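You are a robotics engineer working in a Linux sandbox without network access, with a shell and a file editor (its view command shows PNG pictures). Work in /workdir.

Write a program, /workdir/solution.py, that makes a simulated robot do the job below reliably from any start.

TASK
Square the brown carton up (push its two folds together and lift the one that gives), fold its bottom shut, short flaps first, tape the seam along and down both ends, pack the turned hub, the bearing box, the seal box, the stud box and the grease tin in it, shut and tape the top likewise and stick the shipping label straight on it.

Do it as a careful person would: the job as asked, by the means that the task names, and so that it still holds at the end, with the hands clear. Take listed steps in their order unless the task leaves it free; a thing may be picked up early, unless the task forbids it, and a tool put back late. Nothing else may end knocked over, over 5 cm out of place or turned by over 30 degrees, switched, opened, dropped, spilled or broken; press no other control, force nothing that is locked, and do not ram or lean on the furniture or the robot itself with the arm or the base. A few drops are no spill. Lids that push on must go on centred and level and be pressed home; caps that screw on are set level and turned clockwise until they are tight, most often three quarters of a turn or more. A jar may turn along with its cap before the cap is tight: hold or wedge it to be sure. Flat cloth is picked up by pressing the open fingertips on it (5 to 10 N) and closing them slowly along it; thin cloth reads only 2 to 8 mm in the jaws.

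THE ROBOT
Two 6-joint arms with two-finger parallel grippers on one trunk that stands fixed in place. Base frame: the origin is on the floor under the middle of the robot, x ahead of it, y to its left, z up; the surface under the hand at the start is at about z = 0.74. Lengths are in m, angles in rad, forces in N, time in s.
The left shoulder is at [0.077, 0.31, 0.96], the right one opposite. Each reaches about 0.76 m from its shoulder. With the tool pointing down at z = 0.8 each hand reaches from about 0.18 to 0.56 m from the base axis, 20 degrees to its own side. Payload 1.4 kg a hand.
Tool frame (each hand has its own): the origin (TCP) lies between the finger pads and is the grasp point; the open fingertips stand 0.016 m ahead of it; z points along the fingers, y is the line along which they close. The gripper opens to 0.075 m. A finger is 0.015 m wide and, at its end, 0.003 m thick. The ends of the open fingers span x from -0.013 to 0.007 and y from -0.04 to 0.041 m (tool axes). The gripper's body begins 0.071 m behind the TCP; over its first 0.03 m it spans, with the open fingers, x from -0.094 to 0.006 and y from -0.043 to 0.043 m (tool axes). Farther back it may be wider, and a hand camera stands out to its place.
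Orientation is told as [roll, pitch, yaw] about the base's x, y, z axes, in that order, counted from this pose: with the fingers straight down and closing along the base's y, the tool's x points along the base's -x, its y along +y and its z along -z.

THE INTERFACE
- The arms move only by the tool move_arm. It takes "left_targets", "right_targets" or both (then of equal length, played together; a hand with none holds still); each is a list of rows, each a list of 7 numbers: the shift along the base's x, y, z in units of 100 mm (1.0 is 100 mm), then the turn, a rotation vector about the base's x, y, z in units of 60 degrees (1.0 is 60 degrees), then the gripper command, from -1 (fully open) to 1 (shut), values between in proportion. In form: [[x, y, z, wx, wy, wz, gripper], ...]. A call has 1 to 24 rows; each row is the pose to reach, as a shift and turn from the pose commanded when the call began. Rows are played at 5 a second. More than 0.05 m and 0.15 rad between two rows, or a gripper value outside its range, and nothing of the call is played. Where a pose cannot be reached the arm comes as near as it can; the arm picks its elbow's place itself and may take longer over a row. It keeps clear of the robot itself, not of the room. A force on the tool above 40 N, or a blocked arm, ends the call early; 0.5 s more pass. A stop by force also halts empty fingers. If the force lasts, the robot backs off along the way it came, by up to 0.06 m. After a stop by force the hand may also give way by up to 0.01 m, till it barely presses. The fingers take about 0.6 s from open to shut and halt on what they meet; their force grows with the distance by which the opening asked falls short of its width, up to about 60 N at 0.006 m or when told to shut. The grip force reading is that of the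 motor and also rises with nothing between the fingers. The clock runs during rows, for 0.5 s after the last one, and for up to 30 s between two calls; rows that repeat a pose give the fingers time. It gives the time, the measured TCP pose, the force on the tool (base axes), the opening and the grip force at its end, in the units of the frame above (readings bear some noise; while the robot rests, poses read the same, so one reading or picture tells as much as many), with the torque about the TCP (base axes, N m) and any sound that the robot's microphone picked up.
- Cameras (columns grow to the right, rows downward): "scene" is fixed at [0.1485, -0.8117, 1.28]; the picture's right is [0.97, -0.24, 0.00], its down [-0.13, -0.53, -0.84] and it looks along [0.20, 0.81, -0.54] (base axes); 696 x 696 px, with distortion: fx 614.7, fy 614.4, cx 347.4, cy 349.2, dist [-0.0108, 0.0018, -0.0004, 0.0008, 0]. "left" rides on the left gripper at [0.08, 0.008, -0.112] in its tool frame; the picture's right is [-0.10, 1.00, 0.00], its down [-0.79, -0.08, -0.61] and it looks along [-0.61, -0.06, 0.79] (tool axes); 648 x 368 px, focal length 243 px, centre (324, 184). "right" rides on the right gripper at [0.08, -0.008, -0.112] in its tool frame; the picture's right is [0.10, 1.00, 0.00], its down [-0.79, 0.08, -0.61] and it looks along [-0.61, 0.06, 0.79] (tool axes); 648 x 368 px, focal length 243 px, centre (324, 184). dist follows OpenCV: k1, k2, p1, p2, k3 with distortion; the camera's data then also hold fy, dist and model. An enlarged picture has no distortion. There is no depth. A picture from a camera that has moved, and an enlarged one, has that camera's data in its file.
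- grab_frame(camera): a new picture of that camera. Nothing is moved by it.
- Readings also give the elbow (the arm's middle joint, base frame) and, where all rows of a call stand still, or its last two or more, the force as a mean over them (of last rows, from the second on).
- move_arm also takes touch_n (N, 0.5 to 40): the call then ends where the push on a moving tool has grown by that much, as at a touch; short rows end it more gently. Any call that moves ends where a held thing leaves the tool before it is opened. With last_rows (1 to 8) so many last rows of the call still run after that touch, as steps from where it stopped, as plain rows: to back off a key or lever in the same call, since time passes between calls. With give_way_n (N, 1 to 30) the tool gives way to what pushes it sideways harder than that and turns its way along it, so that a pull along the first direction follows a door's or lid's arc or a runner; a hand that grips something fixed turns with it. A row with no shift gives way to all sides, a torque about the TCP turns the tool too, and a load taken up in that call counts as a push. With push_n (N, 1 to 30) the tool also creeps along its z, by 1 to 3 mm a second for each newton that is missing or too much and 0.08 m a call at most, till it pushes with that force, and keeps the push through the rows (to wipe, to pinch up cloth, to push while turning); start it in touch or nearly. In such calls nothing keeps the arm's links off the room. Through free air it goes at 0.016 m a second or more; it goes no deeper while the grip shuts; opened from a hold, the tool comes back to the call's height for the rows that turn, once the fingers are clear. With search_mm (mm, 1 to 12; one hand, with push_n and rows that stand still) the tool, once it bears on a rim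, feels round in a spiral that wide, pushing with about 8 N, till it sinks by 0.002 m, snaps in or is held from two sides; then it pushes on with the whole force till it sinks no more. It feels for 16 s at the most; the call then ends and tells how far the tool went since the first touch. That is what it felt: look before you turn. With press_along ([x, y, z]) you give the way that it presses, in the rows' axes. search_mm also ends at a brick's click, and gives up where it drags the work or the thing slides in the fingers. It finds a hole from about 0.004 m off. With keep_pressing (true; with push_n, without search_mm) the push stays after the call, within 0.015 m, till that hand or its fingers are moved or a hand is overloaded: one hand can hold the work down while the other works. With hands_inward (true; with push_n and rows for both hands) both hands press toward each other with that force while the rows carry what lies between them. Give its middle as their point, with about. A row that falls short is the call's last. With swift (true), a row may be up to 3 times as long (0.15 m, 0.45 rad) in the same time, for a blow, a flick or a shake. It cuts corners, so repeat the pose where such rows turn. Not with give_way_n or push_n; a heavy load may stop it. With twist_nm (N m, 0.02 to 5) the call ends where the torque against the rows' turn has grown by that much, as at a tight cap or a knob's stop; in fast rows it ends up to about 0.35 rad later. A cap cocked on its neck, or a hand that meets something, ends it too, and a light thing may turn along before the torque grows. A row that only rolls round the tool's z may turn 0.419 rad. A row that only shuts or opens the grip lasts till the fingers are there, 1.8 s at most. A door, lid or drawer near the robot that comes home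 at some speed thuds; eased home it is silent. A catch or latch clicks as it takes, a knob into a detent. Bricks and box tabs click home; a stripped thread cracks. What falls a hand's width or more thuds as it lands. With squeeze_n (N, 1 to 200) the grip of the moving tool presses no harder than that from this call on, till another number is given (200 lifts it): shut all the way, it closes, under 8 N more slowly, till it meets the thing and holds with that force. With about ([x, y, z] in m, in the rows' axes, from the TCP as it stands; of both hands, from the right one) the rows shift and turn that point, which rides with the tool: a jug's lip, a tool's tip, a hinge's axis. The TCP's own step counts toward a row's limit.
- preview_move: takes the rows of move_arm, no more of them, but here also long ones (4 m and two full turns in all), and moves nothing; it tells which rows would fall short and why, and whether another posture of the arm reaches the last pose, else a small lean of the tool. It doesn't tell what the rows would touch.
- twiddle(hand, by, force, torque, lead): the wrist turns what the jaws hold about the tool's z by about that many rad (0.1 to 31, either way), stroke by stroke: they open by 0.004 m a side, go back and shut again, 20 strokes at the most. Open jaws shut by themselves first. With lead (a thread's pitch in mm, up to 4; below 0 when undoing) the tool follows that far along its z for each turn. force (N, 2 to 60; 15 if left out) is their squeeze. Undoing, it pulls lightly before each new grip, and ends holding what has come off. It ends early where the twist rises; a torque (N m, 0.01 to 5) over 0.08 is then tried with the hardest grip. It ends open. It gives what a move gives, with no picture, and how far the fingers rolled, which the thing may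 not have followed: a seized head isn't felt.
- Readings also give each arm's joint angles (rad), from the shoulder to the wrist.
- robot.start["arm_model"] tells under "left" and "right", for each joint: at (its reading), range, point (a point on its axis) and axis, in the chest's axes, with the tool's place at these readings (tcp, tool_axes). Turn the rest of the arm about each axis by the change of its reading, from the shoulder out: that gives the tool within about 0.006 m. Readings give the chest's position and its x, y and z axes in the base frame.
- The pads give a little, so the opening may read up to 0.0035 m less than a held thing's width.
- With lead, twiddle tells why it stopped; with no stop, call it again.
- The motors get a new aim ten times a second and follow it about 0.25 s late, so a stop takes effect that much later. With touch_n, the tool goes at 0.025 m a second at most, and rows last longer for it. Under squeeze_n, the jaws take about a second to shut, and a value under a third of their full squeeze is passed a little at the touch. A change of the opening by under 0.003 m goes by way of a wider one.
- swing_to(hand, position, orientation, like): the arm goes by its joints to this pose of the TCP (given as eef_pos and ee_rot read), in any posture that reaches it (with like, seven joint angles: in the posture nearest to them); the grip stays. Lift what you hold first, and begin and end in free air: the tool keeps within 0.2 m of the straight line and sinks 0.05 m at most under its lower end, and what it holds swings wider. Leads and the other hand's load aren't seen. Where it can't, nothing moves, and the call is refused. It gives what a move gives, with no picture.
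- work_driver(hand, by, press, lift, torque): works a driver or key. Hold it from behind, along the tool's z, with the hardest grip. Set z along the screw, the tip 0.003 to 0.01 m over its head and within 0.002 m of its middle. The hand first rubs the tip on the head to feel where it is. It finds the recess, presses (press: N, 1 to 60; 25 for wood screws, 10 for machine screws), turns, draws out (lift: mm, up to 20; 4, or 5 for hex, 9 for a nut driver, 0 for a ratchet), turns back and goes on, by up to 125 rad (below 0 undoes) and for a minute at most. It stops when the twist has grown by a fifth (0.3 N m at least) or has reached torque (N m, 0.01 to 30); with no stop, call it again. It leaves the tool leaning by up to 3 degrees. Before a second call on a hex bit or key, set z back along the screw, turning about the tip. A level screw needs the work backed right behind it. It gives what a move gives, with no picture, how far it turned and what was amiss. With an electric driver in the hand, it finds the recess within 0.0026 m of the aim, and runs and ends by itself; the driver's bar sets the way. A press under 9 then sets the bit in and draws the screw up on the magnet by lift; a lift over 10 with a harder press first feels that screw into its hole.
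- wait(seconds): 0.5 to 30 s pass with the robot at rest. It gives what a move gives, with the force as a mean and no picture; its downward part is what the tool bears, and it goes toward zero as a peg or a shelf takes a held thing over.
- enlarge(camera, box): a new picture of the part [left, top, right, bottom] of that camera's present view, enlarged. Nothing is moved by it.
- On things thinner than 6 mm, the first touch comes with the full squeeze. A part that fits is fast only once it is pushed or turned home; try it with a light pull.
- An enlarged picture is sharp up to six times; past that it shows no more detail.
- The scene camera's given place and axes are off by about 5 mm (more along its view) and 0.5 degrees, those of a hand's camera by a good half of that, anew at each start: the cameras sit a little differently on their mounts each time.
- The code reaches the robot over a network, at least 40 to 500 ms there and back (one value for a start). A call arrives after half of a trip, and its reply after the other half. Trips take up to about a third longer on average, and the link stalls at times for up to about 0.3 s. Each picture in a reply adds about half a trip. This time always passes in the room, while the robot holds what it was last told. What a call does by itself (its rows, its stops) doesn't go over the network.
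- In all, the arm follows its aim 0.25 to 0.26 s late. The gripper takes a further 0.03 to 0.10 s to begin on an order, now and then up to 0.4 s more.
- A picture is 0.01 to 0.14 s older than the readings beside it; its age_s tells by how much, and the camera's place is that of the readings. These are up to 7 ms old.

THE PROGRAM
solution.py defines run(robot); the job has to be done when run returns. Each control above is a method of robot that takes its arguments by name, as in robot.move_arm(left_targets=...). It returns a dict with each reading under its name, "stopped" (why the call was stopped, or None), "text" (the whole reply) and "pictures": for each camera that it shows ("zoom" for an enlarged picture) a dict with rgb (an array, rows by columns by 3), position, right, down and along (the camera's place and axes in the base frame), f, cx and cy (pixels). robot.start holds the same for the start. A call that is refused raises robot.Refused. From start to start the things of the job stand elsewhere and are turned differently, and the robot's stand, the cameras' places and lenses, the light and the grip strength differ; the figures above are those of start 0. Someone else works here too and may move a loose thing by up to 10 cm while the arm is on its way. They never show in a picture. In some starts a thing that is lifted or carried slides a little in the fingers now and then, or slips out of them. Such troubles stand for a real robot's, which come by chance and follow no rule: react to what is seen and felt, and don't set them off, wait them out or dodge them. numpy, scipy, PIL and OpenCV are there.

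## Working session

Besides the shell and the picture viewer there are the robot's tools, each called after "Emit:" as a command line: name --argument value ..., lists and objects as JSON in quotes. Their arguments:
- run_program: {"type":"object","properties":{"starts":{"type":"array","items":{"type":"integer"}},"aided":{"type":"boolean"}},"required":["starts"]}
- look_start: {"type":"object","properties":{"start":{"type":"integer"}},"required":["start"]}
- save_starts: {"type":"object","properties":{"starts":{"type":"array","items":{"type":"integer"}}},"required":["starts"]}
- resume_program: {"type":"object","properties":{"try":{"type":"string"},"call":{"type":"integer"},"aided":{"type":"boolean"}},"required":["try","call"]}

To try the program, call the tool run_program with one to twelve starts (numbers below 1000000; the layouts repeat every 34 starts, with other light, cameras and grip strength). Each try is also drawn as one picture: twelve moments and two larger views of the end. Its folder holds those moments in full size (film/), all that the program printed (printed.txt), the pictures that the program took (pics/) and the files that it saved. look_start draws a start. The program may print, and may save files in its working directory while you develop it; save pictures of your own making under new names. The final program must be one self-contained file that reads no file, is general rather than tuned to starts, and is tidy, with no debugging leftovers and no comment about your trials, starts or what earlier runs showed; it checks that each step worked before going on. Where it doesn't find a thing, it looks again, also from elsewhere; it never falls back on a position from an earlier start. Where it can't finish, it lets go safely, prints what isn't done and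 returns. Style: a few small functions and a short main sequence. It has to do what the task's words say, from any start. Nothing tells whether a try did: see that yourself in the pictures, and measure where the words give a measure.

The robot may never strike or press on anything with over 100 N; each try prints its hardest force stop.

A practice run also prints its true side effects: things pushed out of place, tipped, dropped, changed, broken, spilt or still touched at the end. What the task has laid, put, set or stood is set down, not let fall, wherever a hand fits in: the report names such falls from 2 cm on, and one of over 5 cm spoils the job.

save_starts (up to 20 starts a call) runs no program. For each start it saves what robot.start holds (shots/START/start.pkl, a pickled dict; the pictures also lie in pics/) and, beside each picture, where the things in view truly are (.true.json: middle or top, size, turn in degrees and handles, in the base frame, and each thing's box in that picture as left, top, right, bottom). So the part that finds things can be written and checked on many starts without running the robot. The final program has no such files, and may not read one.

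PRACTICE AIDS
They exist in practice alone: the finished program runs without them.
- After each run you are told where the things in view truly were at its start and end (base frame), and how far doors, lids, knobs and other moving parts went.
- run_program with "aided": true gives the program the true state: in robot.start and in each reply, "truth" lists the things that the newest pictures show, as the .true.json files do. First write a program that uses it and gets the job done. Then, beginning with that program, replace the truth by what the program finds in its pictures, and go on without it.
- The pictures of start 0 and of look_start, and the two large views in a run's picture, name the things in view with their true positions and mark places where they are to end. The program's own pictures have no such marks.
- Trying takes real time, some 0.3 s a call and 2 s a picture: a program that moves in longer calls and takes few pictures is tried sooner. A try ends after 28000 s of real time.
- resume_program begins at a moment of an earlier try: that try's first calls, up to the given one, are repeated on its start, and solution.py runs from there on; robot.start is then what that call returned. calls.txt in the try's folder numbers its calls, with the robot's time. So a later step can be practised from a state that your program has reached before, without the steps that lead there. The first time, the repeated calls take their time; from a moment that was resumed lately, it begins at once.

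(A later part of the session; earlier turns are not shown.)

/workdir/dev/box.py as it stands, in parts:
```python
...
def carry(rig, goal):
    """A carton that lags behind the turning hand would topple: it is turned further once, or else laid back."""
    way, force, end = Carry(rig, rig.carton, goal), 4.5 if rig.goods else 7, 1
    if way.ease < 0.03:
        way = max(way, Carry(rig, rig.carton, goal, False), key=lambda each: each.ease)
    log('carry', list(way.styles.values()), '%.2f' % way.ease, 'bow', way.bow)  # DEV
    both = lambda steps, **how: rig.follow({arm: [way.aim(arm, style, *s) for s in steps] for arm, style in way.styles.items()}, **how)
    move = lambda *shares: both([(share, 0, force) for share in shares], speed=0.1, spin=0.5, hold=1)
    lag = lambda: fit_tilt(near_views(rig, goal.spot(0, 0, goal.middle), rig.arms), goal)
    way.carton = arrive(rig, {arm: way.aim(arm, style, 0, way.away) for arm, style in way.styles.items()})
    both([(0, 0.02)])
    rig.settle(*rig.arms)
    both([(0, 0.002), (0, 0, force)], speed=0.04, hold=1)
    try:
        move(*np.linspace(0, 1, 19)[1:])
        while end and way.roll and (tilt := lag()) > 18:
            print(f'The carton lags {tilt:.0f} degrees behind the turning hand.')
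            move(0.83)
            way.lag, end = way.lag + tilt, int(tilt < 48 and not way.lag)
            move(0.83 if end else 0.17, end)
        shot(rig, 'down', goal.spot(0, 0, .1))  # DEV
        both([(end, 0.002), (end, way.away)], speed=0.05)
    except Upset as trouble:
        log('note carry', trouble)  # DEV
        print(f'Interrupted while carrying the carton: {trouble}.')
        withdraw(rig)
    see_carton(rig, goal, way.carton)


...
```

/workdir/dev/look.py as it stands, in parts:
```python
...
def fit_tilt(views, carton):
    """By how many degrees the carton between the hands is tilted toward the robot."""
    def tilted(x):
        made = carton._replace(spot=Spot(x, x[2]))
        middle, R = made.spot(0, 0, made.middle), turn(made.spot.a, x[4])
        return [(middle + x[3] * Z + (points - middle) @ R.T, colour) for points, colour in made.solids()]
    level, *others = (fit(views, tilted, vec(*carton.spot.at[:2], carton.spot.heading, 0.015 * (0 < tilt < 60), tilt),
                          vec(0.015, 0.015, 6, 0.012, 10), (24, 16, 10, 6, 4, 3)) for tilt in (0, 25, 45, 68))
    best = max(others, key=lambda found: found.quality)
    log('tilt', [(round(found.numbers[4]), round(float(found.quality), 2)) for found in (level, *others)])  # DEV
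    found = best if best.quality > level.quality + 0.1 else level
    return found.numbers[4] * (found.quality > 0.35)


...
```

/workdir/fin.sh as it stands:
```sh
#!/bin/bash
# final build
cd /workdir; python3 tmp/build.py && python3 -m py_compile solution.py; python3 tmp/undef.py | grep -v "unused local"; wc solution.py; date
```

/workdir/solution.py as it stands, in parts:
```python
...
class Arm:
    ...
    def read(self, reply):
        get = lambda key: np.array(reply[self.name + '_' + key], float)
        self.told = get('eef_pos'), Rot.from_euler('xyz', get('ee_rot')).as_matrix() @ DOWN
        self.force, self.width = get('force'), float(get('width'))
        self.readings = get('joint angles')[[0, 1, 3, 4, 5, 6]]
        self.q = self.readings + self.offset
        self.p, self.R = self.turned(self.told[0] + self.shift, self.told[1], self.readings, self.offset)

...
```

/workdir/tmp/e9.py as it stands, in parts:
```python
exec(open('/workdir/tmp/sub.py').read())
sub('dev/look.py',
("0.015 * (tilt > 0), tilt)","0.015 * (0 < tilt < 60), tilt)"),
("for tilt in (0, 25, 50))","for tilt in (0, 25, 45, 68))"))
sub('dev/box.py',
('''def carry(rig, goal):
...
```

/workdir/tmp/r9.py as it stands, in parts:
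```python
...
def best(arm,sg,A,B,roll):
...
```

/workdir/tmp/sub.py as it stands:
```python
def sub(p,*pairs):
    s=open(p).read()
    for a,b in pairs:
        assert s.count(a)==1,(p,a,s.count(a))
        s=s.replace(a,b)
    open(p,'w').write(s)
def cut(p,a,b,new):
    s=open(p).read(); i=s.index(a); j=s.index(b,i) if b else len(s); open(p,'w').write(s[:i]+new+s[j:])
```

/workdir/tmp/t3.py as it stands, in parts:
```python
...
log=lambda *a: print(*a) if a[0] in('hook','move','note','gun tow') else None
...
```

```bash
cd /workdir && python3 - <<'E'
exec(open('/workdir/tmp/sub.py').read())
sub('dev/look.py',
('''    """By how many degrees the carton between the hands is tilted toward the robot."""''','''    """By how many degrees the carton between the hands is tilted toward the robot; one that lies on a side is not."""'''),
('''    best = max(others, key=lambda found: found.quality)
    log('tilt', [(round(found.numbers[4]), round(float(found.quality), 2)) for found in (level, *others)])  # DEV
    found = best if best.quality > level.quality + 0.1 else level
''','''    log('tilt', [(round(found.numbers[4]), round(float(found.quality), 2)) for found in (level, *others)])  # DEV
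    clearer = [found for found in others if found.quality > level.quality + 0.1 and found.numbers[4] < 82]
    found = max(clearer, key=lambda found: found.quality, default=level)
'''))
E
./fin.sh && grep -n "def fit_tilt" -A14 solution.py && grep -n "def is_packed" -A22 solution.py && grep -n "is_packed" solution.py && time OMP_NUM_THREADS=1 python3 tmp/t3.py final | grep -v "cmd " | tail -30
```

```text
unused ['run']
  2555  15743 124760 solution.py
1037:def fit_tilt(views, carton):
1038-    """By how many degrees the carton between the hands is tilted toward the robot; one that lies on a side is not."""
1039-    def tilted(x):
1040-        made = carton._replace(spot=Spot(x, x[2]))
1041-        middle, R = made.spot(0, 0, made.middle), turn(made.spot.a, x[4])
1042-        return [(middle + x[3] * Z + (points - middle) @ R.T, colour) for points, colour in made.solids()]
1043-    level, *others = (fit(views, tilted, vec(*carton.spot.at[:2], carton.spot.heading, 0.015 * (0 < tilt < 60), tilt),
1044-                          vec(0.015, 0.015, 6, 0.012, 10), (24, 16, 10, 6, 4, 3)) for tilt in (0, 25, 45, 68))
1045-    clearer = [found for found in others if found.quality > level.quality + 0.1 and found.numbers[4] < 82]
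1046-    found = max(clearer, key=lambda found: found.quality, default=level)
1047-    return found.numbers[4] * (found.quality > 0.35)
1048-
1049-
1050-def fit_label(views, guess, z, droop, doubt):
1051-    """The spot of a loose label whose near end is at a height, and the share of its outline that the views show."""
2238:def is_packed(rig, name):
2239-    """Whether a good is seen at its berth; in doubt it is looked for from over the carton's middle."""
2240-    R, (u, v, z) = rig.right, BERTHS[name][:3]
2241-    seen = lambda reach: covered_share(rig.eyes.hand(R), name,
2242-                                       around(rig.carton.spot.moved(1.25 * u, v), reach, 0.005), z) > 0.3
2243-    if seen(0.02):
2244-        return True
2245-    rig.travel({R: Aim(rig.carton.spot(0, 0, 0.21), facing(rig.carton.spot.heading + 180, 8), OPEN)})
2246-    see_carton(rig)
2247-    return seen(0.03)
2248-
2249-
2250-def pack_good(rig, name):
2251-    R, leans = rig.right, BERTHS[name].leans
2252-    for arm in rig.arms:
2253-        if len(arm.held) and not (arm is R and rig.carried[0] == name and rig.carried[2] in leans):
2254-            set_down(rig, arm)
2255-    if not len(R.held):
2256-        until(rig, 'spread the short flaps', lambda: max(rig.carton.flaps[SHORTS]) < -22, lambda: spread(rig), 4)
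2257-        bring(rig, rig.folding)
2258-        if not hand_over(rig, R, name, leans):
2259-            return
2260-        take_good(rig, R, name, *taking(rig, R, name, leans)[:2])
2238:def is_packed(rig, name):
2270:    if is_packed(rig, name):
1.9314821974175003
[ 0.43 -0.29  0.74] -120.0
12
75
The carton lags 35 degrees behind the turning hand.
The carton lags 25 degrees behind the turning hand.
rolled True
hold
hold
taped [1, 1, 1, 1, 1, 1]
stowed {'stud box': array([0.48, 0.18]), 'seal box': array([0.38, 0.15]), 'bearing box': array([0.4 , 0.24]), 'grease tin': array([0.62, 0.03]), 'turned hub': array([0.36, 0.06])}
packed {}
ok
label ok
flare ok
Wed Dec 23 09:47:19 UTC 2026
real	1m16.572s
user	1m14.445s
sys	0m0.142s
```

```bash
cd /workdir && python3 - <<'E'
exec(open('/workdir/tmp/sub.py').read())
sub('dev/box.py',("move(0.83 if end else 0.17, end)","move(*np.linspace(0.83 if end else 0.83 - tilt / 135, end, 8))"))
E
./fin.sh && cp solution.py old/final_0950.py && cp -r dev old/dev_0950 && sed -n '/^def carry/,/^def bring/p' solution.py && python3 -c "
import numpy as np
for end,tilt in ((1,35.),(0,73.)): print(np.linspace(0.83 if end else 0.83 - tilt / 135, end, 8))"
```

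```text
unused ['run']
  2555  15748 124790 solution.py
def carry(rig, goal):
    """A carton that lags behind the turning hand would topple: it is turned further once, or else laid back."""
    way, force, end = Carry(rig, rig.carton, goal), 4.5 if rig.goods else 7, 1
    if way.ease < 0.03:
        way = max(way, Carry(rig, rig.carton, goal, False), key=lambda each: each.ease)
    both = lambda steps, **how: rig.follow({arm: [way.aim(arm, style, *s) for s in steps]
                                            for arm, style in way.styles.items()}, **how)
    move = lambda *shares: both([(share, 0, force) for share in shares], speed=0.1, spin=0.5, hold=1)
    lag = lambda: fit_tilt(near_views(rig, goal.spot(0, 0, goal.middle), rig.arms), goal)
    way.carton = arrive(rig, {arm: way.aim(arm, style, 0, way.away) for arm, style in way.styles.items()})
    both([(0, 0.02)])
    rig.settle(*rig.arms)
    both([(0, 0.002), (0, 0, force)], speed=0.04, hold=1)
    try:
        move(*np.linspace(0, 1, 19)[1:])
        while end and way.roll and (tilt := lag()) > 18:
            print(f'The carton lags {tilt:.0f} degrees behind the turning hand.')
            move(0.83)
            way.lag, end = way.lag + tilt, int(tilt < 48 and not way.lag)
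            move(*np.linspace(0.83 if end else 0.83 - tilt / 135, end, 8))
        both([(end, 0.002), (end, way.away)], speed=0.05)
    except Upset as trouble:
        print(f'Interrupted while carrying the carton: {trouble}.')
        withdraw(rig)
    see_carton(rig, goal, way.carton)


def bring(rig, station, within=0.03):
[0.83       0.85428571 0.87857143 0.90285714 0.92714286 0.95142857
 0.97571429 1.        ]
[0.28925926 0.24793651 0.20661376 0.16529101 0.12396825 0.0826455
 0.04132275 0.        ]
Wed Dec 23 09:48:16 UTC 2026
```

Emit:
run_program --starts '[364,365,366,367,368,369,370,371,372,373,374,375]'

```text
start 364: the program ran to its end; ended at 2177 s after 1149 calls; force stops 0; side effects: none; picture: runs/081_start364/film.png
truly, at the start (base frame, m): brown carton middle [0.454, -0.247, 0.742], turned -83.0 degrees; turned hub middle [0.556, 0.134, 0.755], turned 178.0 degrees; brown carton inside top [0.415, -0.252, 0.818], turned -83.0 degrees; bearing box middle [0.408, -0.052, 0.75], turned 77.0 degrees; seal box middle [0.382, 0.078, 0.751], turned -90.0 degrees; stud box middle [0.5, 0.004, 0.754], turned 82.0 degrees; grease tin middle [0.465, 0.123, 0.753], turned -36.0 degrees; shipping label middle [0.588, -0.038, 0.815], turned -87.0 degrees; brown carton left bottom flap middle [0.371, -0.227, 0.748], turned to 0.0 degrees (shut 90.0, open 0.0); brown carton front bottom flap middle [0.371, -0.257, 0.742], turned to 0.0 degrees (shut 90.0, open 0.0); brown carton left wall middle [0.45, -0.217, 0.748], turned to 2.0 degrees (shut 90.0, open 0.0); brown carton back bottom flap middle [0.39, -0.406, 0.751], turned to 0.0 degrees (shut 90.0, open 0.0); brown carton left top flap middle [0.53, -0.207, 0.748], turned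 to 0.0 degrees (shut 90.0, open 0.0); brown carton right bottom flap middle [0.397, -0.436, 0.744], turned to -0.0 degrees (shut 90.0, open 0.0); brown carton back wall middle [0.473, -0.396, 0.751], turned to 178.0 degrees (shut 90.0, open 0.0); brown carton front top flap middle [0.537, -0.237, 0.742], turned to 0.0 degrees (shut 90.0, open 0.0)
truly, at the end (base frame, m): brown carton middle [0.537, -0.127, 0.787], turned -49.0 degrees; shipping label middle [0.511, -0.155, 0.835], turned -139.0 degrees; brown carton back top flap middle [0.452, -0.205, 0.833], turned to 89.9 degrees (shut 90.0, open 0.0); brown carton back wall middle [0.424, -0.23, 0.787], turned to 91.1 degrees (shut 90.0, open 0.0); brown carton right top flap middle [0.525, -0.23, 0.829], turned to 90.0 degrees (shut 90.0, open 0.0); brown carton left top flap middle [0.436, -0.126, 0.829], turned to 90.0 degrees (shut 90.0, open 0.0); brown carton front top flap middle [0.509, -0.152, 0.833], turned to 90.3 degrees (shut 90.0, open 0.0); brown carton right wall middle [0.551, -0.259, 0.787], turned to 88.9 degrees (shut 90.0, open 0.0); brown carton back bottom flap middle [0.452, -0.205, 0.742], turned to 90.0 degrees (shut 90.0, open 0.0); brown carton left wall middle [0.41, -0.098, 0.787], turned to 88.9 degrees (shut 90.0, open 0.0)
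truly, parts that move: brown carton left bottom flap turns from 90 (shut) to 0 (open) degrees: 0 at the start, 0 to 149.8 on the way, 89.7 at the end; brown carton front bottom flap turns from 90 (shut) to 0 (open) degrees: 0 at the start, -2.6 to 90.3 on the way, 90 at the end; brown carton left wall turns from 90 (shut) to 0 (open) degrees: 2 at the start, 2 to 123.6 on the way, 88.9 at the end; brown carton back bottom flap turns from 90 (shut) to 0 (open) degrees: 0 at the start, -11.9 to 90.3 on the way, 90 at the end; brown carton left top flap turns from 90 (shut) to 0 (open) degrees: 0 at the start, -84.1 to 141.3 on the way, 90 at the end; brown carton right bottom flap turns from 90 (shut) to 0 (open) degrees: -0 at the start, -0 to 147.1 on the way, 89.7 at the end; brown carton back wall turns from 90 (shut) to 0 (open) degrees: 178 at the start, 45.5 to 178 on the way, 91.1 at the end; brown carton front top flap turns from 90 (shut) to 0 (open) degrees: 0 at the start, -0.8 to 90.3 on the way, 90.3 at the end
Interrupted while trying to fold the long flaps: stopped in row 6 (left hand): the arm was blocked (hand on something outside); the commanded pose is now the measured one.
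Interrupted while trying to tape the seam: the long flaps do not go down.
Interrupted while trying to tape the seam: the long flaps do not go down.
Interrupted while trying to tape the seam: the long flaps do not go down.
Interrupted while trying to tape the seam: the long flaps do not go down.
Interrupted while trying to tape the seam: the long flaps do not go down.
Interrupted while trying to tape the seam: the tape gun has slid in the hand.

start 365: the program ran to its end; ended at 1262 s after 922 calls; force stops 0; side effects: none; picture: runs/081_start365/film.png
truly, at the start (base frame, m): brown carton middle [0.458, -0.148, 0.742], turned -90.0 degrees; turned hub middle [0.463, 0.252, 0.755], turned 162.0 degrees; brown carton inside top [0.418, -0.148, 0.818], turned -90.0 degrees; bearing box middle [0.614, 0.219, 0.75], turned 138.0 degrees; seal box middle [0.363, 0.161, 0.751], turned 166.0 degrees; stud box middle [0.463, 0.052, 0.754], turned -57.0 degrees; grease tin middle [0.339, 0.003, 0.753], turned -130.0 degrees; shipping label middle [0.604, 0.104, 0.815], turned -95.0 degrees; brown carton left bottom flap middle [0.377, -0.118, 0.748], turned to 0.0 degrees (shut 90.0, open 0.0); brown carton front bottom flap middle [0.374, -0.149, 0.742], turned to 0.0 degrees (shut 90.0, open 0.0); brown carton left wall middle [0.457, -0.118, 0.748], turned to 2.0 degrees (shut 90.0, open 0.0); brown carton back bottom flap middle [0.375, -0.299, 0.751], turned to 0.0 degrees (shut 90.0, open 0.0); brown carton right bottom flap middle [0.379, -0.329, 0.744], turned to -0.0 degrees (shut 90.0, open 0.0); brown carton back wall middle [0.459, -0.298, 0.751], turned to 178.0 degrees (shut 90.0, open 0.0); brown carton left top flap middle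 [0.537, -0.117, 0.748], turned to 0.0 degrees (shut 90.0, open 0.0); brown carton front top flap middle [0.541, -0.147, 0.742], turned to 0.0 degrees (shut 90.0, open 0.0)
truly, at the end (base frame, m): brown carton middle [0.48, -0.135, 0.787], turned -50.0 degrees; shipping label middle [0.456, -0.156, 0.835], turned -139.0 degrees; brown carton back top flap middle [0.393, -0.211, 0.833], turned to 89.9 degrees (shut 90.0, open 0.0); brown carton right top flap middle [0.465, -0.239, 0.829], turned to 90.0 degrees (shut 90.0, open 0.0); brown carton back wall middle [0.364, -0.236, 0.787], turned to 91.5 degrees (shut 90.0, open 0.0); brown carton right wall middle [0.49, -0.268, 0.787], turned to 88.5 degrees (shut 90.0, open 0.0); brown carton front top flap middle [0.45, -0.159, 0.833], turned to 90.3 degrees (shut 90.0, open 0.0); brown carton left top flap middle [0.379, -0.132, 0.829], turned to 90.0 degrees (shut 90.0, open 0.0); brown carton back bottom flap middle [0.393, -0.211, 0.742], turned to 90.0 degrees (shut 90.0, open 0.0); brown carton left wall middle [0.354, -0.103, 0.787], turned to 88.5 degrees (shut 90.0, open 0.0); red tape gun middle [0.492, -0.556, 0.769], turned -10.0 degrees; label feeder middle [0.554, 0.088, 0.777], turned -87.0 degrees
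truly, parts that move: brown carton left bottom flap turns from 90 (shut) to 0 (open) degrees: 0 at the start, 0 to 153.3 on the way, 89.7 at the end; brown carton front bottom flap turns from 90 (shut) to 0 (open) degrees: 0 at the start, -0.6 to 90.4 on the way, 90 at the end; brown carton left wall turns from 90 (shut) to 0 (open) degrees: 2 at the start, 2 to 108.2 on the way, 88.5 at the end; brown carton back bottom flap turns from 90 (shut) to 0 (open) degrees: 0 at the start, 0 to 90.4 on the way, 90 at the end; brown carton right bottom flap turns from 90 (shut) to 0 (open) degrees: -0 at the start, -0 to 149.7 on the way, 89.7 at the end; brown carton back wall turns from 90 (shut) to 0 (open) degrees: 178 at the start, 45 to 178 on the way, 91.5 at the end; brown carton left top flap turns from 90 (shut) to 0 (open) degrees: 0 at the start, -80.6 to 141.4 on the way, 90 at the end; brown carton front top flap turns from 90 (shut) to 0 (open) degrees: 0 at the start, -1.6 to 90.4 on the way, 90.3 at the end
Interrupted while trying to pack the stud box: the stud box has been moved.
Interrupted while trying to pack the stud box: the stud box has been moved.
Interrupted while trying to pack the stud box: stopped in row 3 (right hand): the held thing left the tool; the commanded pose is now the measured one.
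Interrupted while trying to pack the stud box: stopped in row 3 (right hand): the held thing left the tool; the commanded pose is now the measured one.

start 366: the program ran to its end; ended at 1452 s after 853 calls; force stops 0; side effects: none; picture: runs/081_start366/film.png
truly, at the start (base frame, m): brown carton middle [0.394, -0.086, 0.742], turned -86.0 degrees; turned hub middle [0.529, 0.292, 0.755], turned 113.0 degrees; brown carton inside top [0.355, -0.089, 0.818], turned -86.0 degrees; bearing box middle [0.315, 0.09, 0.75], turned 147.0 degrees; seal box middle [0.413, 0.25, 0.751], turned 93.0 degrees; stud box middle [0.409, 0.157, 0.754], turned -148.0 degrees; grease tin middle [0.327, 0.258, 0.753], turned 52.0 degrees; shipping label middle [0.506, 0.169, 0.815], turned -82.0 degrees; brown carton left bottom flap middle [0.312, -0.062, 0.748], turned to 0.0 degrees (shut 90.0, open 0.0); brown carton front bottom flap middle [0.31, -0.093, 0.742], turned to 0.0 degrees (shut 90.0, open 0.0); label feeder middle [0.538, 0.174, 0.777], turned -82.0 degrees; brown carton left wall middle [0.392, -0.056, 0.748], turned to 2.0 degrees (shut 90.0, open 0.0); brown carton back bottom flap middle [0.322, -0.242, 0.751], turned to 0.0 degrees (shut 90.0, open 0.0); brown carton right bottom flap middle [0.328, -0.272, 0.744], turned to -0.0 degrees (shut 90.0, open 0.0); brown carton back wall middle [0.406, -0.236, 0.751], turned to 178.0 degrees (shut 90.0, open 0.0); brown carton left top flap middle [0.471, -0.05, 0.748], turned to 0.0 degrees (shut 90.0, open 0.0)
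truly, at the end (base frame, m): brown carton middle [0.528, -0.106, 0.787], turned -44.0 degrees; shipping label middle [0.498, -0.136, 0.835], turned -134.0 degrees; brown carton back top flap middle [0.45, -0.191, 0.833], turned to 89.9 degrees (shut 90.0, open 0.0); brown carton back wall middle [0.424, -0.218, 0.787], turned to 91.5 degrees (shut 90.0, open 0.0); brown carton right top flap middle [0.525, -0.21, 0.829], turned to 90.0 degrees (shut 90.0, open 0.0); brown carton left top flap middle [0.427, -0.113, 0.829], turned to 90.0 degrees (shut 90.0, open 0.0); brown carton front top flap middle [0.502, -0.133, 0.833], turned to 90.3 degrees (shut 90.0, open 0.0); brown carton right wall middle [0.552, -0.237, 0.787], turned to 88.5 degrees (shut 90.0, open 0.0); label feeder middle [0.538, 0.174, 0.777], turned -82.0 degrees; brown carton left wall middle [0.399, -0.087, 0.787], turned to 88.5 degrees (shut 90.0, open 0.0); red tape gun middle [0.569, -0.496, 0.769], turned 2.0 degrees
truly, parts that move: brown carton left bottom flap turns from 90 (shut) to 0 (open) degrees: 0 at the start, 0 to 154.2 on the way, 89.7 at the end; brown carton front bottom flap turns from 90 (shut) to 0 (open) degrees: 0 at the start, -1 to 90.4 on the way, 90 at the end; brown carton left wall turns from 90 (shut) to 0 (open) degrees: 2 at the start, 2 to 135 on the way, 88.5 at the end; brown carton back bottom flap turns from 90 (shut) to 0 (open) degrees: 0 at the start, 0 to 90.4 on the way, 90 at the end; brown carton right bottom flap turns from 90 (shut) to 0 (open) degrees: -0 at the start, -0 to 152.1 on the way, 89.7 at the end; brown carton back wall turns from 90 (shut) to 0 (open) degrees: 178 at the start, 45 to 178 on the way, 91.5 at the end; brown carton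 left top flap turns from 90 (shut) to 0 (open) degrees: 0 at the start, -85.8 to 141.3 on the way, 90 at the end; brown carton front top flap turns from 90 (shut) to 0 (open) degrees: 0 at the start, -1 to 90.3 on the way, 90.3 at the end
Interrupted while trying to pack the bearing box: the right hand is held up.
Interrupted while trying to spread the short flaps: the carton has been moved.
Interrupted while trying to pack the bearing box: the bearing box has been moved.
Interrupted while trying to tape the seam: the tape gun has slid in the hand.

start 367: the program ran to its end; ended at 1264 s after 866 calls; force stops 0; side effects: none; picture: runs/081_start367/film.png
truly, at the start (base frame, m): brown carton middle [0.478, -0.26, 0.742], turned -78.0 degrees; turned hub middle [0.436, -0.049, 0.755], turned 110.0 degrees; brown carton inside top [0.44, -0.268, 0.818], turned -78.0 degrees; bearing box middle [0.35, 0.037, 0.75], turned -173.0 degrees; seal box middle [0.434, 0.06, 0.751], turned 173.0 degrees; stud box middle [0.426, 0.148, 0.754], turned 38.0 degrees; grease tin middle [0.303, 0.185, 0.753], turned -146.0 degrees; shipping label middle [0.613, 0.017, 0.815], turned -71.0 degrees; brown carton left bottom flap middle [0.394, -0.248, 0.748], turned to 0.0 degrees (shut 90.0, open 0.0); brown carton front bottom flap middle [0.397, -0.278, 0.742], turned to 0.0 degrees (shut 90.0, open 0.0); brown carton left wall middle [0.472, -0.231, 0.748], turned to 2.0 degrees (shut 90.0, open 0.0); brown carton back bottom flap middle [0.429, -0.424, 0.751], turned to 0.0 degrees (shut 90.0, open 0.0); brown carton left top flap middle [0.55, -0.213, 0.748], turned to 0.0 degrees (shut 90.0, open 0.0); brown carton front top flap middle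 [0.56, -0.242, 0.742], turned to 0.0 degrees (shut 90.0, open 0.0); brown carton right bottom flap middle [0.439, -0.453, 0.744], turned to -0.0 degrees (shut 90.0, open 0.0); brown carton back wall middle [0.51, -0.406, 0.751], turned to 178.0 degrees (shut 90.0, open 0.0)
truly, at the end (base frame, m): brown carton middle [0.476, -0.179, 0.787], turned -53.0 degrees; shipping label middle [0.441, -0.204, 0.835], turned -143.0 degrees; brown carton back top flap middle [0.385, -0.251, 0.833], turned to 90.0 degrees (shut 90.0, open 0.0); brown carton right top flap middle [0.456, -0.282, 0.829], turned to 90.0 degrees (shut 90.0, open 0.0); brown carton back wall middle [0.355, -0.274, 0.787], turned to 91.4 degrees (shut 90.0, open 0.0); brown carton front top flap middle [0.445, -0.202, 0.833], turned to 90.3 degrees (shut 90.0, open 0.0); brown carton left top flap middle [0.375, -0.171, 0.829], turned to 90.0 degrees (shut 90.0, open 0.0); brown carton right wall middle [0.479, -0.312, 0.787], turned to 88.6 degrees (shut 90.0, open 0.0); brown carton back bottom flap middle [0.385, -0.251, 0.742], turned to 90.0 degrees (shut 90.0, open 0.0); brown carton left wall middle [0.351, -0.141, 0.787], turned to 88.6 degrees (shut 90.0, open 0.0); red tape gun middle [0.449, -0.607, 0.769], turned 4.0 degrees
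truly, parts that move: brown carton left bottom flap turns from 90 (shut) to 0 (open) degrees: 0 at the start, 0 to 152.6 on the way, 89.7 at the end; brown carton front bottom flap turns from 90 (shut) to 0 (open) degrees: 0 at the start, -0.1 to 90.3 on the way, 90 at the end; brown carton left wall turns from 90 (shut) to 0 (open) degrees: 2 at the start, 2 to 96.8 on the way, 88.6 at the end; brown carton back bottom flap turns from 90 (shut) to 0 (open) degrees: 0 at the start, 0 to 90.3 on the way, 90 at the end; brown carton left top flap turns from 90 (shut) to 0 (open) degrees: 0 at the start, -70.9 to 141.3 on the way, 90 at the end; brown carton front top flap turns from 90 (shut) to 0 (open) degrees: 0 at the start, 0 to 90.3 on the way, 90.3 at the end; brown carton right bottom flap turns from 90 (shut) to 0 (open) degrees: -0 at the start, -0 to 148.7 on the way, 89.7 at the end; brown carton back wall turns from 90 (shut) to 0 (open) degrees: 178 at the start, 45 to 178 on the way, 91.4 at the end
Interrupted while trying to pack the stud box: stopped in row 3 (left hand): the held thing left the tool; the commanded pose is now the measured one.
Interrupted while trying to fold the long flaps: stopped in row 6 (left hand): the arm was blocked (hand on something outside); the commanded pose is now the measured one.

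start 368: the program ran to its end; ended at 1382 s after 920 calls; force stops 0; side effects: none; picture: runs/081_start368/film.png
truly, at the start (base frame, m): brown carton middle [0.5, -0.175, 0.742], turned -90.0 degrees; turned hub middle [0.536, 0.127, 0.755], turned 151.0 degrees; brown carton inside top [0.46, -0.175, 0.818], turned -90.0 degrees; bearing box middle [0.668, -0.048, 0.75], turned 24.0 degrees; seal box middle [0.427, 0.252, 0.751], turned -83.0 degrees; stud box middle [0.533, 0.028, 0.754], turned -86.0 degrees; grease tin middle [0.391, 0.077, 0.753], turned 5.0 degrees; shipping label middle [0.618, 0.06, 0.815], turned -90.0 degrees; brown carton left bottom flap middle [0.42, -0.145, 0.748], turned to 0.0 degrees (shut 90.0, open 0.0); brown carton front bottom flap middle [0.416, -0.175, 0.742], turned to 0.0 degrees (shut 90.0, open 0.0); brown carton left wall middle [0.5, -0.145, 0.748], turned to 2.0 degrees (shut 90.0, open 0.0); brown carton back bottom flap middle [0.416, -0.325, 0.751], turned to 0.0 degrees (shut 90.0, open 0.0); brown carton right bottom flap middle [0.42, -0.355, 0.744], turned to -0.0 degrees (shut 90.0, open 0.0); brown carton back wall middle [0.5, -0.325, 0.751], turned to 178.0 degrees (shut 90.0, open 0.0); brown carton left top flap middle [0.58, -0.145, 0.748], turned to 0.0 degrees (shut 90.0, open 0.0); brown carton front top flap middle [0.584, -0.175, 0.742], turned to 0.0 degrees (shut 90.0, open 0.0)
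truly, at the end (base frame, m): brown carton middle [0.525, -0.121, 0.787], turned -44.0 degrees; shipping label middle [0.497, -0.149, 0.835], turned -134.0 degrees; brown carton back top flap middle [0.447, -0.207, 0.833], turned to 90.0 degrees (shut 90.0, open 0.0); brown carton back wall middle [0.421, -0.234, 0.787], turned to 91.5 degrees (shut 90.0, open 0.0); brown carton right top flap middle [0.522, -0.226, 0.829], turned to 90.0 degrees (shut 90.0, open 0.0); brown carton left top flap middle [0.424, -0.129, 0.829], turned to 90.0 degrees (shut 90.0, open 0.0); brown carton front top flap middle [0.498, -0.149, 0.833], turned to 90.3 degrees (shut 90.0, open 0.0); brown carton right wall middle [0.549, -0.252, 0.787], turned to 88.5 degrees (shut 90.0, open 0.0); brown carton back bottom flap middle [0.447, -0.207, 0.742], turned to 90.0 degrees (shut 90.0, open 0.0); brown carton left wall middle [0.396, -0.103, 0.787], turned to 88.5 degrees (shut 90.0, open 0.0); red tape gun middle [0.537, -0.571, 0.769], turned 9.0 degrees
truly, parts that move: brown carton left bottom flap turns from 90 (shut) to 0 (open) degrees: 0 at the start, 0 to 151.6 on the way, 89.7 at the end; brown carton front bottom flap turns from 90 (shut) to 0 (open) degrees: 0 at the start, -1.4 to 90.3 on the way, 90 at the end; brown carton left wall turns from 90 (shut) to 0 (open) degrees: 2 at the start, 2 to 96.5 on the way, 88.5 at the end; brown carton back bottom flap turns from 90 (shut) to 0 (open) degrees: 0 at the start, -1.2 to 90.3 on the way, 90 at the end; brown carton right bottom flap turns from 90 (shut) to 0 (open) degrees: -0 at the start, -0 to 147.1 on the way, 89.7 at the end; brown carton back wall turns from 90 (shut) to 0 (open) degrees: 178 at the start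, 45 to 178 on the way, 91.5 at the end; brown carton left top flap turns from 90 (shut) to 0 (open) degrees: 0 at the start, -74.7 to 141.3 on the way, 90 at the end; brown carton front top flap turns from 90 (shut) to 0 (open) degrees: 0 at the start, -0.3 to 90.3 on the way, 90.3 at the end
Interrupted while trying to fold the long flaps: stopped in row 7 (left hand): the arm was blocked (hand on something outside); the commanded pose is now the measured one.

start 369: the program ran to its end; ended at 1274 s after 857 calls; force stops 0; side effects: none; picture: runs/081_start369/film.png
truly, at the start (base frame, m): brown carton middle [0.477, -0.132, 0.742], turned -80.0 degrees; turned hub middle [0.415, 0.176, 0.755], turned 12.0 degrees; brown carton inside top [0.438, -0.139, 0.818], turned -80.0 degrees; bearing box middle [0.345, 0.073, 0.75], turned 66.0 degrees; seal box middle [0.418, 0.277, 0.751], turned -2.0 degrees; stud box middle [0.454, 0.059, 0.754], turned -34.0 degrees; grease tin middle [0.512, 0.245, 0.753], turned 81.0 degrees; shipping label middle [0.563, 0.114, 0.815], turned -104.0 degrees; brown carton left bottom flap middle [0.393, -0.116, 0.748], turned to 0.0 degrees (shut 90.0, open 0.0); brown carton front bottom flap middle [0.395, -0.146, 0.742], turned to 0.0 degrees (shut 90.0, open 0.0); brown carton left wall middle [0.472, -0.102, 0.748], turned to 2.0 degrees (shut 90.0, open 0.0); brown carton back bottom flap middle [0.421, -0.294, 0.751], turned to 0.0 degrees (shut 90.0, open 0.0); brown carton right bottom flap middle [0.43, -0.323, 0.744], turned to -0.0 degrees (shut 90.0, open 0.0); brown carton back wall middle [0.504, -0.279, 0.751], turned to 178.0 degrees (shut 90.0, open 0.0); brown carton right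 wall middle [0.509, -0.309, 0.744], turned to 2.0 degrees (shut 90.0, open 0.0); brown carton left top flap middle [0.551, -0.088, 0.748], turned to 0.0 degrees (shut 90.0, open 0.0)
truly, at the end (base frame, m): brown carton middle [0.48, -0.144, 0.787], turned -53.0 degrees; shipping label middle [0.447, -0.168, 0.835], turned -142.0 degrees; brown carton back top flap middle [0.389, -0.216, 0.833], turned to 90.0 degrees (shut 90.0, open 0.0); brown carton right top flap middle [0.46, -0.247, 0.829], turned to 90.0 degrees (shut 90.0, open 0.0); brown carton back wall middle [0.358, -0.239, 0.787], turned to 91.1 degrees (shut 90.0, open 0.0); brown carton right wall middle [0.483, -0.277, 0.787], turned to 88.9 degrees (shut 90.0, open 0.0); brown carton front top flap middle [0.449, -0.167, 0.833], turned to 90.3 degrees (shut 90.0, open 0.0); brown carton left top flap middle [0.378, -0.136, 0.829], turned to 90.0 degrees (shut 90.0, open 0.0); brown carton back bottom flap middle [0.389, -0.216, 0.742], turned to 90.0 degrees (shut 90.0, open 0.0); brown carton left wall middle [0.355, -0.106, 0.787], turned to 88.9 degrees (shut 90.0, open 0.0); red tape gun middle [0.535, -0.554, 0.769], turned 28.0 degrees; label feeder middle [0.595, 0.106, 0.777], turned -104.0 degrees
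truly, parts that move: brown carton left bottom flap turns from 90 (shut) to 0 (open) degrees: 0 at the start, 0 to 153.2 on the way, 89.7 at the end; brown carton front bottom flap turns from 90 (shut) to 0 (open) degrees: 0 at the start, -0.1 to 90.4 on the way, 90 at the end; brown carton left wall turns from 90 (shut) to 0 (open) degrees: 2 at the start, 2 to 97 on the way, 88.9 at the end; brown carton back bottom flap turns from 90 (shut) to 0 (open) degrees: 0 at the start, -1.1 to 90.4 on the way, 90 at the end; brown carton right bottom flap turns from 90 (shut) to 0 (open) degrees: -0 at the start, -0 to 149.7 on the way, 89.7 at the end; brown carton back wall turns from 90 (shut) to 0 (open) degrees: 178 at the start, 45 to 178 on the way, 91.1 at the end; brown carton right wall turns from 90 (shut) to 0 (open) degrees: 2 at the start, 2 to 135 on the way, 88.9 at the end; brown carton left top flap turns from 90 (shut) to 0 (open) degrees: 0 at the start, -68.6 to 141.3 on the way, 90 at the end
Interrupted while trying to pack the bearing box: stopped in row 11 (right hand): the held thing left the tool; the commanded pose is now the measured one.
Interrupted while trying to pack the bearing box: the bearing box has been moved.
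Interrupted while trying to fold the long flaps: stopped in row 7 (left hand): the arm was blocked (hand on something outside); the commanded pose is now the measured one.

start 370: the program ran to its end; ended at 642 s after 405 calls; force stops 0; side effects: none; picture: runs/081_start370/film.png
truly, at the start (base frame, m): brown carton middle [0.45, -0.075, 0.742], turned -90.0 degrees; turned hub middle [0.363, 0.356, 0.755], turned 163.0 degrees; brown carton inside top [0.41, -0.075, 0.818], turned -90.0 degrees; bearing box middle [0.379, 0.093, 0.75], turned -105.0 degrees; seal box middle [0.45, 0.259, 0.751], turned 100.0 degrees; stud box middle [0.48, 0.133, 0.754], turned -129.0 degrees; grease tin middle [0.31, 0.267, 0.753], turned 119.0 degrees; shipping label middle [0.568, 0.16, 0.815], turned -90.0 degrees; brown carton left bottom flap middle [0.37, -0.045, 0.748], turned to 0.0 degrees (shut 90.0, open 0.0); brown carton front bottom flap middle [0.366, -0.075, 0.742], turned to 0.0 degrees (shut 90.0, open 0.0); brown carton left wall middle [0.45, -0.045, 0.748], turned to 2.0 degrees (shut 90.0, open 0.0); brown carton back bottom flap middle [0.366, -0.225, 0.751], turned to 0.0 degrees (shut 90.0, open 0.0); brown carton right bottom flap middle [0.37, -0.255, 0.744], turned to -0.0 degrees (shut 90.0, open 0.0); brown carton back wall middle [0.45, -0.225, 0.751], turned to 178.0 degrees (shut 90.0, open 0.0); brown carton left top flap middle [0.53, -0.045, 0.748], turned to 0.0 degrees (shut 90.0, open 0.0); brown carton front top flap middle [0.534, -0.075, 0.742], turned to 0.0 degrees (shut 90.0, open 0.0)
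truly, at the end (base frame, m): brown carton middle [0.341, -0.27, 0.861], turned -48.0 degrees; turned hub middle [0.363, 0.356, 0.755], turned 163.0 degrees; brown carton inside top [0.399, -0.219, 0.901], turned -48.0 degrees; bearing box middle [0.379, 0.093, 0.75], turned -105.0 degrees; seal box middle [0.45, 0.259, 0.751], turned 100.0 degrees; stud box middle [0.48, 0.133, 0.754], turned -129.0 degrees; grease tin middle [0.31, 0.267, 0.753], turned 119.0 degrees; shipping label middle [0.568, 0.16, 0.815], turned -90.0 degrees; brown carton front bottom flap middle [0.364, -0.25, 0.931], turned to 51.7 degrees (shut 90.0, open 0.0); brown carton right bottom flap middle [0.448, -0.272, 0.903], turned to 89.6 degrees (shut 90.0, open 0.0); brown carton back bottom flap middle [0.438, -0.193, 0.93], turned to 53.1 degrees (shut 90.0, open 0.0); brown carton right wall middle [0.472, -0.302, 0.861], turned to 87.4 degrees (shut 90.0, open 0.0); brown carton left bottom flap middle [0.354, -0.171, 0.902], turned to 91.4 degrees (shut 90.0, open 0.0); brown carton front top flap middle [0.342, -0.27, 0.778], turned to 0.6 degrees (shut 90.0, open 0.0); brown carton back wall middle [0.461, -0.173, 0.861], turned to 92.6 degrees (shut 90.0, open 0.0); brown carton left wall middle [0.33, -0.142, 0.861], turned to 87.4 degrees (shut 90.0, open 0.0)
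truly, parts that move: brown carton left bottom flap turns from 90 (shut) to 0 (open) degrees: 0 at the start, 0 to 153.5 on the way, 91.4 at the end; brown carton front bottom flap turns from 90 (shut) to 0 (open) degrees: 0 at the start, -0.1 to 90.3 on the way, 51.7 at the end; brown carton left wall turns from 90 (shut) to 0 (open) degrees: 2 at the start, 2 to 107 on the way, 87.4 at the end; brown carton back bottom flap turns from 90 (shut) to 0 (open) degrees: 0 at the start, -0.5 to 90.3 on the way, 53.1 at the end; brown carton right bottom flap turns from 90 (shut) to 0 (open) degrees: -0 at the start, -0 to 149.7 on the way, 89.6 at the end; brown carton back wall turns from 90 (shut) to 0 (open) degrees: 178 at the start, 45 to 178 on the way, 92.6 at the end; brown carton left top flap turns from 90 (shut) to 0 (open) degrees: 0 at the start, 0 to 0 on the way, 0 at the end; brown carton front top flap turns from 90 (shut) to 0 (open) degrees: 0 at the start, 0 to 0.8 on the way, 0.6 at the end
Interrupted while trying to tape the seam: the tape gun has slid in the hand.
Stopped: stopped in row 1 (right hand): the held thing left the tool; the commanded pose is now the measured one. Not done: tape the bottom, turn the carton upright, pack the goods, fold the short top flaps, fold the long top flaps, tape the top, stick the label on, put the tape gun back.

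start 371: the program ran to its end; ended at 1465 s after 966 calls; force stops 0; side effects: none; picture: runs/081_start371/film.png
truly, at the start (base frame, m): brown carton middle [0.421, -0.127, 0.742], turned -75.0 degrees; turned hub middle [0.629, -0.131, 0.755], turned 160.0 degrees; brown carton inside top [0.383, -0.137, 0.818], turned -75.0 degrees; bearing box middle [0.367, 0.075, 0.75], turned 17.0 degrees; seal box middle [0.372, 0.24, 0.751], turned -57.0 degrees; stud box middle [0.472, 0.111, 0.754], turned -169.0 degrees; grease tin middle [0.461, 0.258, 0.753], turned -8.0 degrees; shipping label middle [0.609, 0.15, 0.815], turned -95.0 degrees; brown carton left bottom flap middle [0.336, -0.118, 0.748], turned to 0.0 degrees (shut 90.0, open 0.0); brown carton front bottom flap middle [0.34, -0.149, 0.742], turned to 0.0 degrees (shut 90.0, open 0.0); brown carton left wall middle [0.413, -0.098, 0.748], turned to 2.0 degrees (shut 90.0, open 0.0); brown carton back bottom flap middle [0.378, -0.294, 0.751], turned to 0.0 degrees (shut 90.0, open 0.0); brown carton left top flap middle [0.491, -0.078, 0.748], turned to 0.0 degrees (shut 90.0, open 0.0); brown carton back wall middle [0.459, -0.272, 0.751], turned to 178.0 degrees (shut 90.0, open 0.0); brown carton front top flap middle [0.502, -0.106, 0.742], turned to 0.0 degrees (shut 90.0, open 0.0); brown carton right bottom flap middle [0.389, -0.322, 0.744], turned to -0.0 degrees (shut 90.0, open 0.0)
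truly, at the end (base frame, m): brown carton middle [0.521, -0.129, 0.787], turned -44.0 degrees; shipping label middle [0.492, -0.162, 0.835], turned -134.0 degrees; brown carton back top flap middle [0.443, -0.215, 0.833], turned to 89.9 degrees (shut 90.0, open 0.0); brown carton back wall middle [0.417, -0.242, 0.787], turned to 91.5 degrees (shut 90.0, open 0.0); brown carton right top flap middle [0.518, -0.234, 0.829], turned to 90.0 degrees (shut 90.0, open 0.0); brown carton left top flap middle [0.42, -0.138, 0.829], turned to 90.0 degrees (shut 90.0, open 0.0); brown carton front top flap middle [0.494, -0.156, 0.833], turned to 90.3 degrees (shut 90.0, open 0.0); brown carton right wall middle [0.546, -0.26, 0.787], turned to 88.5 degrees (shut 90.0, open 0.0); red tape gun middle [0.509, -0.465, 0.769], turned 10.0 degrees; brown carton back bottom flap middle [0.443, -0.215, 0.742], turned to 90.0 degrees (shut 90.0, open 0.0); brown carton left wall middle [0.391, -0.112, 0.787], turned to 88.5 degrees (shut 90.0, open 0.0); label feeder middle [0.642, 0.147, 0.777], turned -95.0 degrees
truly, parts that move: brown carton left bottom flap turns from 90 (shut) to 0 (open) degrees: 0 at the start, 0 to 152.2 on the way, 89.7 at the end; brown carton front bottom flap turns from 90 (shut) to 0 (open) degrees: 0 at the start, -0.1 to 90.3 on the way, 90 at the end; brown carton left wall turns from 90 (shut) to 0 (open) degrees: 2 at the start, 2 to 93.6 on the way, 88.5 at the end; brown carton back bottom flap turns from 90 (shut) to 0 (open) degrees: 0 at the start, 0 to 90.3 on the way, 90 at the end; brown carton left top flap turns from 90 (shut) to 0 (open) degrees: 0 at the start, -75 to 141.3 on the way, 90 at the end; brown carton back wall turns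 from 90 (shut) to 0 (open) degrees: 178 at the start, 45 to 178 on the way, 91.5 at the end; brown carton front top flap turns from 90 (shut) to 0 (open) degrees: 0 at the start, -2.7 to 90.3 on the way, 90.3 at the end; brown carton right bottom flap turns from 90 (shut) to 0 (open) degrees: -0 at the start, -0 to 148.4 on the way, 89.7 at the end

start 372: the program ran to its end; ended at 1698 s after 856 calls; force stops 0; side effects: none; picture: runs/081_start372/film.png
truly, at the start (base frame, m): brown carton middle [0.497, -0.202, 0.742], turned -101.0 degrees; turned hub middle [0.572, 0.158, 0.755], turned 133.0 degrees; brown carton inside top [0.458, -0.195, 0.818], turned -101.0 degrees; bearing box middle [0.331, 0.149, 0.75], turned 113.0 degrees; seal box middle [0.354, -0.027, 0.751], turned 45.0 degrees; stud box middle [0.436, 0.189, 0.754], turned 14.0 degrees; grease tin middle [0.313, 0.247, 0.753], turned 88.0 degrees; shipping label middle [0.568, 0.017, 0.815], turned -70.0 degrees; brown carton left bottom flap middle [0.424, -0.158, 0.748], turned to 0.0 degrees (shut 90.0, open 0.0); brown carton front bottom flap middle [0.415, -0.187, 0.742], turned to 0.0 degrees (shut 90.0, open 0.0); brown carton left wall middle [0.503, -0.173, 0.748], turned to 2.0 degrees (shut 90.0, open 0.0); brown carton back bottom flap middle [0.387, -0.334, 0.751], turned to 0.0 degrees (shut 90.0, open 0.0); brown carton right bottom flap middle [0.385, -0.364, 0.744], turned to -0.0 degrees (shut 90.0, open 0.0); brown carton back wall middle [0.47, -0.349, 0.751], turned to 178.0 degrees (shut 90.0, open 0.0); brown carton left top flap middle [0.581, -0.187, 0.748], turned to 0.0 degrees (shut 90.0, open 0.0); brown carton front top flap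 middle [0.579, -0.217, 0.742], turned to 0.0 degrees (shut 90.0, open 0.0)
truly, at the end (base frame, m): brown carton middle [0.521, -0.098, 0.787], turned -44.0 degrees; shipping label middle [0.495, -0.124, 0.835], turned -135.0 degrees; brown carton back top flap middle [0.444, -0.184, 0.833], turned to 89.8 degrees (shut 90.0, open 0.0); brown carton back wall middle [0.417, -0.211, 0.787], turned to 91.7 degrees (shut 90.0, open 0.0); brown carton right top flap middle [0.518, -0.203, 0.829], turned to 90.0 degrees (shut 90.0, open 0.0); brown carton left top flap middle [0.421, -0.106, 0.829], turned to 90.0 degrees (shut 90.0, open 0.0); brown carton right wall middle [0.546, -0.229, 0.787], turned to 88.3 degrees (shut 90.0, open 0.0); brown carton front top flap middle [0.495, -0.126, 0.833], turned to 90.3 degrees (shut 90.0, open 0.0); brown carton back bottom flap middle [0.444, -0.184, 0.742], turned to 90.0 degrees (shut 90.0, open 0.0); brown carton left wall middle [0.392, -0.08, 0.787], turned to 88.3 degrees (shut 90.0, open 0.0); red tape gun middle [0.512, -0.586, 0.769], turned -14.0 degrees
truly, parts that move: brown carton left bottom flap turns from 90 (shut) to 0 (open) degrees: 0 at the start, 0 to 154.5 on the way, 89.7 at the end; brown carton front bottom flap turns from 90 (shut) to 0 (open) degrees: 0 at the start, -0.1 to 90.4 on the way, 90 at the end; brown carton left wall turns from 90 (shut) to 0 (open) degrees: 2 at the start, 2 to 123.9 on the way, 88.3 at the end; brown carton back bottom flap turns from 90 (shut) to 0 (open) degrees: 0 at the start, 0 to 90.4 on the way, 90 at the end; brown carton right bottom flap turns from 90 (shut) to 0 (open) degrees: -0 at the start, -0 to 153.2 on the way, 89.7 at the end; brown carton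 back wall turns from 90 (shut) to 0 (open) degrees: 178 at the start, 45 to 178 on the way, 91.7 at the end; brown carton left top flap turns from 90 (shut) to 0 (open) degrees: 0 at the start, -66.4 to 141.2 on the way, 90 at the end; brown carton front top flap turns from 90 (shut) to 0 (open) degrees: 0 at the start, 0 to 90.3 on the way, 90.3 at the end

start 373: the program ran to its end; ended at 1207 s after 760 calls; force stops 0; side effects: none; picture: runs/081_start373/film.png
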